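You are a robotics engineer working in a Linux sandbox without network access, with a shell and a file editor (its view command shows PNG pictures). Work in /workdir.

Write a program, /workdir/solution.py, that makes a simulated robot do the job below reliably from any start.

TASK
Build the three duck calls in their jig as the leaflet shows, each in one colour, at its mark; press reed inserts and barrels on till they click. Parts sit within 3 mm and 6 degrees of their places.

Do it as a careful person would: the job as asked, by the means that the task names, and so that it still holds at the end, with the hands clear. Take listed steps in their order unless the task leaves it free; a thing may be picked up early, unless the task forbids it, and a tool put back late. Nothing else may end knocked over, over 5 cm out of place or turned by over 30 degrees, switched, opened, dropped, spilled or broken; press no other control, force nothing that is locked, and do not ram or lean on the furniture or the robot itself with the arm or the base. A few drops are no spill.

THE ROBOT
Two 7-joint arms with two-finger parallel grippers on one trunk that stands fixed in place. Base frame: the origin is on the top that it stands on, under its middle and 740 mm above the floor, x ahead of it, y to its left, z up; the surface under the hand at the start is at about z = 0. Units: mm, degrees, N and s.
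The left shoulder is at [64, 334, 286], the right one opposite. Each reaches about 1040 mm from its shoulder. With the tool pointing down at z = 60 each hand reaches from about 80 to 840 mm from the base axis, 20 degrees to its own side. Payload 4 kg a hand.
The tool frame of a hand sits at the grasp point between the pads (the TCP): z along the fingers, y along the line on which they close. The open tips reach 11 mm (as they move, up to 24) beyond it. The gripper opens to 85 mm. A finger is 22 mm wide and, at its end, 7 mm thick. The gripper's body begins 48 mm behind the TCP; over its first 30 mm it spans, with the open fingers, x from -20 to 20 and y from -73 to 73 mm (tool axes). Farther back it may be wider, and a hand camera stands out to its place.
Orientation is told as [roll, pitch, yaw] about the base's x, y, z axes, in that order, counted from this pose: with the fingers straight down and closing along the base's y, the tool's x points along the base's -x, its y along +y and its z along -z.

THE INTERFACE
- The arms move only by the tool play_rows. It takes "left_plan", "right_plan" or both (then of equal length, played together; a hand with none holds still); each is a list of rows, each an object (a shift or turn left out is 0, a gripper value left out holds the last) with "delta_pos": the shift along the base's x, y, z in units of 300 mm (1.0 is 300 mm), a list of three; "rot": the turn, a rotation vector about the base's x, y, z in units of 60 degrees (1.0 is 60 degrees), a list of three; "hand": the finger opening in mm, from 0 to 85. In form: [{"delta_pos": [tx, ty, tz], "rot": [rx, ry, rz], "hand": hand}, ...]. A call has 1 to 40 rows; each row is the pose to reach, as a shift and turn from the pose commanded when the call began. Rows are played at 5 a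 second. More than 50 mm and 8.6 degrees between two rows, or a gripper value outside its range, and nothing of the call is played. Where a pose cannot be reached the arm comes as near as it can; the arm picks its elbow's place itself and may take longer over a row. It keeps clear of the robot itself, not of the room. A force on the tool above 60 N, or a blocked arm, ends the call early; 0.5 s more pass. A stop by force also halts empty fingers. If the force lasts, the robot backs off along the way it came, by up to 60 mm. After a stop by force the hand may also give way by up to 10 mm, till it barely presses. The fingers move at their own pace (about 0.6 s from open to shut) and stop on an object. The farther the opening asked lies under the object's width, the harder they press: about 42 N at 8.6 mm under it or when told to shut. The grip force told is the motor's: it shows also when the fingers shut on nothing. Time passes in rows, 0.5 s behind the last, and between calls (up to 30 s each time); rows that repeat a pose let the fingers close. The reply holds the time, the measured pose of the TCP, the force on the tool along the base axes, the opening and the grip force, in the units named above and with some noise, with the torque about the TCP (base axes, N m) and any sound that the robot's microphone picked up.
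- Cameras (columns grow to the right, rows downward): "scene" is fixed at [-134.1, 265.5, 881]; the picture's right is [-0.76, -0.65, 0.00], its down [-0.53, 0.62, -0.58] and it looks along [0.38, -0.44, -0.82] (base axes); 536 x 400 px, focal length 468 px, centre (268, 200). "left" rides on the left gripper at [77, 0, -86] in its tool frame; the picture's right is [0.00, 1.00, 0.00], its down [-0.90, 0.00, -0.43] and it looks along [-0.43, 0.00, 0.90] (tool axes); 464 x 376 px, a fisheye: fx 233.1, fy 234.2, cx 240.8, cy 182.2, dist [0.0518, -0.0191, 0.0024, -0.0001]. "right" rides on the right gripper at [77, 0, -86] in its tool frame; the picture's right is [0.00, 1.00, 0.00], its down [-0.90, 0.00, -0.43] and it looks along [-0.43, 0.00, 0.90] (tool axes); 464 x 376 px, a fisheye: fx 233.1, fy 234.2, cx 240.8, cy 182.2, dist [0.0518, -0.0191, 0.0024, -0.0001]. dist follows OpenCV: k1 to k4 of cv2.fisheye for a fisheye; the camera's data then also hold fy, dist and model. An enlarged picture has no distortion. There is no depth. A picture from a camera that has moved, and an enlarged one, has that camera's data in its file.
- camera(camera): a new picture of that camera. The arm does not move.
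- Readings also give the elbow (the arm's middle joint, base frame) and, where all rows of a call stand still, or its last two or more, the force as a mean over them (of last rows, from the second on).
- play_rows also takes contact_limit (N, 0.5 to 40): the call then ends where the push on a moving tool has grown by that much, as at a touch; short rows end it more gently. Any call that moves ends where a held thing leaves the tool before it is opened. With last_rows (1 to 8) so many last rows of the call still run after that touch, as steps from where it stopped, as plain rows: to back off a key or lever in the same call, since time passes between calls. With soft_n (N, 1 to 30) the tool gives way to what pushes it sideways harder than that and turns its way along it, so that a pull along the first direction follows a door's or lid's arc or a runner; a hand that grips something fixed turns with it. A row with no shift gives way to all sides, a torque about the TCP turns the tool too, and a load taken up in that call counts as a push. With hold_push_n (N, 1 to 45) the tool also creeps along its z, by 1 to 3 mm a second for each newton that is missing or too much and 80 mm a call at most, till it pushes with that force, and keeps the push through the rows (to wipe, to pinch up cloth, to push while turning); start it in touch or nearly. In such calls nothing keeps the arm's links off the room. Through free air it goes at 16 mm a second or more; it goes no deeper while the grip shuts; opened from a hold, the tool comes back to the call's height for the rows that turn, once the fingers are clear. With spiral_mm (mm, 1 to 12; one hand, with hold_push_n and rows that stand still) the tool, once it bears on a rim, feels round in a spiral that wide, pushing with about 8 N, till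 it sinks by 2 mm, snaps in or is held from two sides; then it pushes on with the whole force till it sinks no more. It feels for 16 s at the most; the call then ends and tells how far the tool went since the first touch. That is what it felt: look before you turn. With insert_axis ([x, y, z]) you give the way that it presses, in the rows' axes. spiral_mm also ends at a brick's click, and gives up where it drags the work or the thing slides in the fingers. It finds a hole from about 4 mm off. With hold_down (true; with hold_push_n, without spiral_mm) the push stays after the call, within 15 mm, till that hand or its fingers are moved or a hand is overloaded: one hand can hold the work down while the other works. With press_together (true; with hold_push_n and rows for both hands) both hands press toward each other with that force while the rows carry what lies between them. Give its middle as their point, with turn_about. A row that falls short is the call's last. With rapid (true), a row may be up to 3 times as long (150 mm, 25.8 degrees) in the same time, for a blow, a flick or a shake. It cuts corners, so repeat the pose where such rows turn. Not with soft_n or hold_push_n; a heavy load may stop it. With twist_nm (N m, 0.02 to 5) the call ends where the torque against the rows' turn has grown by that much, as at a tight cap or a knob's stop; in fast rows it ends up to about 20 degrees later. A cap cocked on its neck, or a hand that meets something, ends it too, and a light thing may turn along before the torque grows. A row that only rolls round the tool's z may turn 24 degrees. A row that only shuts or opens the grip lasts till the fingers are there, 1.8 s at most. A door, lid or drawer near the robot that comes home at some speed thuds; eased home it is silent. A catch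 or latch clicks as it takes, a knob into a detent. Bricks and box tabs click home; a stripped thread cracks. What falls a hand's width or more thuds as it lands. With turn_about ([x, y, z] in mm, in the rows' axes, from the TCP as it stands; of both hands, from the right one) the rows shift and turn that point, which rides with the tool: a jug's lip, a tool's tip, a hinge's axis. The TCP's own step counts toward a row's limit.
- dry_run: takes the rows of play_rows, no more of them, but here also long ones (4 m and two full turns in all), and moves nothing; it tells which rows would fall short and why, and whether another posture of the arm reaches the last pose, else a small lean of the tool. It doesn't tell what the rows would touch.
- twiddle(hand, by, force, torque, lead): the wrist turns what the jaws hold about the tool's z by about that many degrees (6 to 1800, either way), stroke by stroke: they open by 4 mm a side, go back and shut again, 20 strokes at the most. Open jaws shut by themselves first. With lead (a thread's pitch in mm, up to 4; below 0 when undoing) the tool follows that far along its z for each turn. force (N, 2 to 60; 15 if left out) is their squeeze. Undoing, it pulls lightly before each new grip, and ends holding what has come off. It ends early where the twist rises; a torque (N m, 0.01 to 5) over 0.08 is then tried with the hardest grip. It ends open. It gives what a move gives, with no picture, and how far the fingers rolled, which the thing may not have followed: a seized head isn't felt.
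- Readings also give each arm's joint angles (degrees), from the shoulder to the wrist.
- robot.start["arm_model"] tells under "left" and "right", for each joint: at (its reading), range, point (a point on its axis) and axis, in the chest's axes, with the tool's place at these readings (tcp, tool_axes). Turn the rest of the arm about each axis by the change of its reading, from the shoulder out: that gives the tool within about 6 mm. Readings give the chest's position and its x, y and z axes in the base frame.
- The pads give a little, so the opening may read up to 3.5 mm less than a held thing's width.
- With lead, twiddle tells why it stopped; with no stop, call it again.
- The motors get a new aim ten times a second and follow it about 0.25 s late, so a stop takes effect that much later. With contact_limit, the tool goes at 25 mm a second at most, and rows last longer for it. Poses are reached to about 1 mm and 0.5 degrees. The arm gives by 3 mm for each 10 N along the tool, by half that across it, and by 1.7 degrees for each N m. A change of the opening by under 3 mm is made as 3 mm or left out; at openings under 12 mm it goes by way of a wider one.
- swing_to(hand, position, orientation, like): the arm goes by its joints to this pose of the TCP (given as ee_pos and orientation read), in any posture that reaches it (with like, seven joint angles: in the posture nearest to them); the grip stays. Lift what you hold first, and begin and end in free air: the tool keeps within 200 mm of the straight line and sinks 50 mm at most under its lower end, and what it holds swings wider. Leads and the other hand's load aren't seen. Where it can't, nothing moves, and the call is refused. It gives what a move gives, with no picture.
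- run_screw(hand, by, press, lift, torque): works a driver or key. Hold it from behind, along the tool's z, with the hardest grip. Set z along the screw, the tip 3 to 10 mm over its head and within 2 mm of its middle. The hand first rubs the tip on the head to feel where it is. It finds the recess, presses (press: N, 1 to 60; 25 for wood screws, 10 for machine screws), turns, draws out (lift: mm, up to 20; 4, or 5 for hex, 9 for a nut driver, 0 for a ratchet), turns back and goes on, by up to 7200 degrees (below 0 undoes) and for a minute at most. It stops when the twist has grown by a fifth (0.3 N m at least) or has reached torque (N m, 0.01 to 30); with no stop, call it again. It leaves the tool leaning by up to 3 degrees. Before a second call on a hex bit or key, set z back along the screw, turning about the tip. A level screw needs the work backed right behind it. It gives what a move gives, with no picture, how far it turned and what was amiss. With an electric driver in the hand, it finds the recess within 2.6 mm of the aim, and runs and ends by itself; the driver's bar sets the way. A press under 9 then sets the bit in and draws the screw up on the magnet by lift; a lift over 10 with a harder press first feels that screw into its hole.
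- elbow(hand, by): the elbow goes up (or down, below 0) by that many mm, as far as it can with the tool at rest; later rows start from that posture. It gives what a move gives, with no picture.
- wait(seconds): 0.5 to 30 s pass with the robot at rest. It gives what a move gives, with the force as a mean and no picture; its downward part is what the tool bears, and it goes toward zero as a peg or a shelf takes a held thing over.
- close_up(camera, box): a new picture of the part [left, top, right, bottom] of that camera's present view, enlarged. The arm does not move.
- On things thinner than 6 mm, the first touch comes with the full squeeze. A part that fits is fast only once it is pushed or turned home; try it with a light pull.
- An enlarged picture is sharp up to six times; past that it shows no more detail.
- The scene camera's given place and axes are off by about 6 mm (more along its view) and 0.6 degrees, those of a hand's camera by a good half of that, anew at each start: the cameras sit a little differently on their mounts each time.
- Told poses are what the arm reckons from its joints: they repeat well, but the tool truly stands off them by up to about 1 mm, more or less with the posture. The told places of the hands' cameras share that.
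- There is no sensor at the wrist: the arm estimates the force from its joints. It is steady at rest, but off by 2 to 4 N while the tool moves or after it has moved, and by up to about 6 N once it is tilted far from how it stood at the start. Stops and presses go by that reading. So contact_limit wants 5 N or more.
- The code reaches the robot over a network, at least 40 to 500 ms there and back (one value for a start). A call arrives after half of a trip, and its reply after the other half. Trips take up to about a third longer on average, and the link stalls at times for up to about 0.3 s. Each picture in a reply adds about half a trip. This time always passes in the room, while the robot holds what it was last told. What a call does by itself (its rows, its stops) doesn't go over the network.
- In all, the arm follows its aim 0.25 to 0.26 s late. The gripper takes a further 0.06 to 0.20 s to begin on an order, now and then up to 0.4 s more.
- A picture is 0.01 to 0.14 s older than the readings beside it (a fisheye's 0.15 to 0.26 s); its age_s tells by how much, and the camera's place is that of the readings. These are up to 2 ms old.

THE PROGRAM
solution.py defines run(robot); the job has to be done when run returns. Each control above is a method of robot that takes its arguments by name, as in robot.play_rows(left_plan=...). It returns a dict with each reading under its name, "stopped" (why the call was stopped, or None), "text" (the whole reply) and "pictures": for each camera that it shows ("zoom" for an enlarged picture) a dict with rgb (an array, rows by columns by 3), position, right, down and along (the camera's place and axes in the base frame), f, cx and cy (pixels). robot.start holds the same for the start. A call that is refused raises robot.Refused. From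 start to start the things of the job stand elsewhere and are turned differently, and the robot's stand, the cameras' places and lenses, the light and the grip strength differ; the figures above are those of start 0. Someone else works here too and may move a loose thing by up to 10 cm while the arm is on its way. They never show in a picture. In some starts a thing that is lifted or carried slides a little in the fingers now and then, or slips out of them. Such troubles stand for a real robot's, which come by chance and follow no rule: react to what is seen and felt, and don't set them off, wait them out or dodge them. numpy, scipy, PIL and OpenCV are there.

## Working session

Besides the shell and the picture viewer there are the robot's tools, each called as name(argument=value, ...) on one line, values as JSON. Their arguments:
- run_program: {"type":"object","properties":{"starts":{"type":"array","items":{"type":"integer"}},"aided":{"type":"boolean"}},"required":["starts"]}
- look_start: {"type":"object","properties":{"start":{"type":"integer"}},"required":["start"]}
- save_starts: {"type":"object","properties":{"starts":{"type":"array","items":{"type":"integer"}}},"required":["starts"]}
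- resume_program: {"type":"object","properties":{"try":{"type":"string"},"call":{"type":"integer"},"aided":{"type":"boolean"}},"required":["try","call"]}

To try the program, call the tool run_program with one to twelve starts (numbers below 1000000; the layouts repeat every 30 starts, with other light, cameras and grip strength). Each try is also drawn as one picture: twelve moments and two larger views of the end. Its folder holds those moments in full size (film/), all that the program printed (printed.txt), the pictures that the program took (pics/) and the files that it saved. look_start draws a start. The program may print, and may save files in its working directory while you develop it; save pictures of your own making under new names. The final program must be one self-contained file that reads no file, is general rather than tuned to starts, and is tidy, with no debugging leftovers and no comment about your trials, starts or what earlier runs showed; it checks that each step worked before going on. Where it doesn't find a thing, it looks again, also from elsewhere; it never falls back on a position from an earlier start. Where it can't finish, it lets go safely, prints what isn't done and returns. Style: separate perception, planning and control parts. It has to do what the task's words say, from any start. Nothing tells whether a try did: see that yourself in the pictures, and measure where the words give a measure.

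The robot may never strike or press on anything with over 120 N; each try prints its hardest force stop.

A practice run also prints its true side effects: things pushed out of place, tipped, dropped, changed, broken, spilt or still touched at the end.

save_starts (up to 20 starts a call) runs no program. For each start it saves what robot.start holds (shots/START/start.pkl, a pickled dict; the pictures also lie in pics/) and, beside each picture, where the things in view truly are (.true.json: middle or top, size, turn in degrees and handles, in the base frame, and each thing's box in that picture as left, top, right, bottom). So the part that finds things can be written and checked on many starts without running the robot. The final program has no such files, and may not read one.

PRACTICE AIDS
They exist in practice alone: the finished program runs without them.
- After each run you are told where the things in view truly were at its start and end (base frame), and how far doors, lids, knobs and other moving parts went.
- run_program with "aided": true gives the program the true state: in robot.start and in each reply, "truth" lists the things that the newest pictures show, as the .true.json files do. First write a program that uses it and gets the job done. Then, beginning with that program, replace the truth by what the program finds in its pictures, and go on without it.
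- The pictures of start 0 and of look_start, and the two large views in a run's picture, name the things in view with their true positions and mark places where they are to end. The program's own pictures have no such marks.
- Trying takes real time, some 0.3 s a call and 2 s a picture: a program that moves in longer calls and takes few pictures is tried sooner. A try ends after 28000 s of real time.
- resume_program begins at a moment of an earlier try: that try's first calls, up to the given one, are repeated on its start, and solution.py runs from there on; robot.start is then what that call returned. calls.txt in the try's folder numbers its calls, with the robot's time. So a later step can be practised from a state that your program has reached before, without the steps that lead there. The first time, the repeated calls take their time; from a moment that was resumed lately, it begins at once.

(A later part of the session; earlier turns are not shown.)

resume_program(try="054_start205", call=650)

```text
start 205: the program ran to its end; ended at 14758 s after 7138 calls; force stops 0; side effects: none; picture: runs/058_start205/film.png
truly, at the start (base frame, mm): orange call bell middle [142.0, 10.0, 37.0], turned -52.0 degrees; brass band middle [466.0, -77.0, 7.0], turned 7.0 degrees; green call bell middle [213.0, -50.0, 37.0], turned -96.0 degrees; brass band middle [435.0, -145.0, 7.0], turned -159.0 degrees; white call bell middle [448.0, 95.0, 37.0], turned 147.0 degrees; brass band middle [212.0, -168.0, 7.0], turned 5.0 degrees; orange reed insert middle [349.0, 186.0, 39.0], turned -86.0 degrees; orange call barrel middle [105.0, -61.0, 16.0], turned -6.0 degrees; green reed insert middle [345.0, 234.0, 39.0], turned -86.0 degrees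; green call barrel middle [177.0, -271.0, 16.0], turned 97.0 degrees; white reed insert middle [342.0, 281.0, 39.0], turned -86.0 degrees; white call barrel middle [347.0, -269.0, 16.0], turned -173.0 degrees; reed block middle [345.0, 234.0, 10.0], turned -86.0 degrees; duck call set leaflet middle [612.0, -78.0, 133.0], turned -91.0 degrees
truly, at the end (base frame, mm): orange call bell middle [308.0, 20.0, 45.0], turned -49.0 degrees; brass band middle [308.0, 20.0, 63.0], turned 9.0 degrees; green call bell middle [291.0, -82.0, 36.0], turned -65.0 degrees; brass band middle [309.0, -151.0, 63.0], turned -160.0 degrees; white call bell middle [309.0, -151.0, 45.0], turned 146.0 degrees; brass band middle [268.0, -105.0, 39.0], turned -41.0 degrees; orange call barrel middle [309.0, 20.0, 105.0], turned 179.0 degrees; green reed insert middle [256.0, -117.0, 48.0], turned -61.0 degrees; green call barrel middle [419.0, -392.0, 16.0], turned -146.0 degrees; white reed insert middle [309.0, -151.0, 95.0], turned -91.0 degrees; white call barrel middle [309.0, -151.0, 105.0], turned -169.0 degrees
arrel isn't home
green call: the green barrel isn't home
green call: the green barrel isn't home
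green call: the left hand ended 451 mm short: stopped in row 5 (left hand): the held thing left the tool; the commanded pose is now the measured one
green call: the green barrel isn't home
green call: the right hand ended 178 mm short: stopped in row 19 (right hand): the held thing left the tool; the commanded pose is now the measured one
green call: the right hand ended 88 mm short: stopped in row 23 (right hand): the held thing left the tool; the commanded pose is now the measured one
green call: the green barrel isn't home
green call: the green barrel isn't home
green call: the green barrel isn't home
green call: the green barrel isn't home
green call: the green barrel isn't home
green call: the right hand ended 264 mm short: stopped in row 9 (right hand): the held thing left the tool; the commanded pose is now the measured one
green call: the green barrel isn't home
green call: the green barrel isn't home
green call: the green barrel isn't home
green call: the right hand ended 132 mm short: stopped in row 18 (right hand): the held thing left the tool; the commanded pose is now the measured one
green call: the green barrel isn't home
green call: the green barrel isn't home
green call: the green barrel isn't between the fingers
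green call: the green barrel isn't home
green call: the green barrel isn't home
green call: the green barrel isn't home
green call: the green barrel isn't home
green call: the green barrel isn't home
green call: the green barrel isn't home
green call: the green barrel isn't home
green call: the green barrel isn't home
green call: the left hand ended 419 mm short: stopped in row 2 (left hand): the held thing left the tool; the commanded pose is now the measured one
green call: the green barrel isn't home
green call: the green barrel isn't home
green call: the green barrel isn't home
green call: the green barrel isn't home
green call: the green barrel isn't home
green call: the left hand ended 7 mm short: stopped in row 28 (left hand): the held thing left the tool; the commanded pose is now the measured one
green call: the green barrel isn't home
green call: the green barrel isn't home
green call: the green barrel isn't home
green call: the green barrel isn't home
green call: the green barrel isn't home
green call: the green barrel has turned in the fingers
Not done: the green call lacks its barrel.
{'orange': 4, 'green': 3, 'white': 4}
```

```bash
cd /workdir; cp dev/clean_053.py solution.py; head -5 runs/058_start205/printed.txt; grep -E '^call ' runs/058_start205/notes.txt | head -12 | tr '\n' ';'; echo; grep -c "isn't in its socket" runs/058_start205/printed.txt; grep -c "isn't home" runs/058_start205/printed.txt; python3 - <<'E'
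import glob,os
from PIL import Image
L=[l.split() for l in open('/workdir/runs/058_start205/calls.txt')]
print([l for l in L if l[3]=='close_up' and int(l[0])>650][:1])
fs=sorted(glob.glob('/workdir/runs/058_start205/pics/*_zoom.png'),key=lambda f:int(os.path.basename(f).split('_')[0]))
print(len(fs),fs[:1],fs[-1:])
E
cmp solution.py dev/clean_053.py && echo restored; grep -nE 'note\(|pickle|open\(|truth' solution.py | head
```

```text
green call: the green barrel isn't home
green call: the green barrel isn't home
green call: the green barrel isn't home
green call: the green barrel isn't home
green call: the green barrel isn't home
call 19 16.05;call 20 16.0;call 19 13.8;call 18 13.0;call 16 10.0;call 5 5.0;call 19 9.56;call 16 11.92;call 16 11.62;call 18 12.98;call 19 14.0;call 5 4.52;
0
39
[['653', '1252.1', 's', 'close_up']]
3053 ['/workdir/runs/058_start205/pics/709_zoom.png'] ['/workdir/runs/058_start205/pics/7888_zoom.png']
restored
```

```bash
cd /workdir; mv src src_unverified && cp -r src_053 src && python3 dev/final.py && cmp solution.py dev/clean_053.py && echo "solution.py = clean_053"
```

```text
unused: ['run']
2279 lines; longer than 120/130/140: 39 0 0
solution.py = clean_053
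```

run_program(starts=[212])

```text
start 212: the program ran to its end; ended at 1519 s after 832 calls; force stops 0; side effects: none; picture: runs/059_start212/film.png
truly, at the start (base frame, mm): orange call bell middle [225.0, 161.0, 37.0], turned 54.0 degrees; brass band middle [381.0, -145.0, 7.0], turned -44.0 degrees; green call bell middle [272.0, -63.0, 37.0], turned -178.0 degrees; brass band middle [425.0, -207.0, 7.0], turned 0.0 degrees; white call bell middle [489.0, 94.0, 37.0], turned -109.0 degrees; brass band middle [103.0, -235.0, 7.0], turned 124.0 degrees; orange reed insert middle [484.0, 314.0, 39.0], turned -84.0 degrees; orange call barrel middle [478.0, -309.0, 16.0], turned -115.0 degrees; green reed insert middle [480.0, 362.0, 39.0], turned -84.0 degrees; green call barrel middle [492.0, 39.0, 16.0], turned -4.0 degrees; white reed insert middle [475.0, 409.0, 39.0], turned -84.0 degrees; white call barrel middle [376.0, -318.0, 16.0], turned -78.0 degrees; reed block middle [480.0, 362.0, 10.0], turned -84.0 degrees; duck call set leaflet middle [659.0, 85.0, 133.0], turned -90.0 degrees
truly, at the end (base frame, mm): orange call bell middle [357.0, 171.0, 45.0], turned 53.0 degrees; brass band middle [357.0, 171.0, 63.0], turned -44.0 degrees; green call bell middle [357.0, 85.0, 45.0], turned 177.0 degrees; brass band middle [357.0, 85.0, 63.0], turned -6.0 degrees; white call bell middle [357.0, 0.0, 45.0], turned -87.0 degrees; brass band middle [357.0, 0.0, 63.0], turned 146.0 degrees; orange reed insert middle [357.0, 171.0, 95.0], turned -93.0 degrees; orange call barrel middle [357.0, 170.0, 105.0], turned -179.0 degrees; green reed insert middle [357.0, 85.0, 95.0], turned -90.0 degrees; green call barrel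 middle [357.0, 85.0, 105.0], turned 165.0 degrees; white reed insert middle [357.0, 0.0, 95.0], turned -90.0 degrees; white call barrel middle [357.0, 0.0, 105.0], turned -180.0 degrees
```

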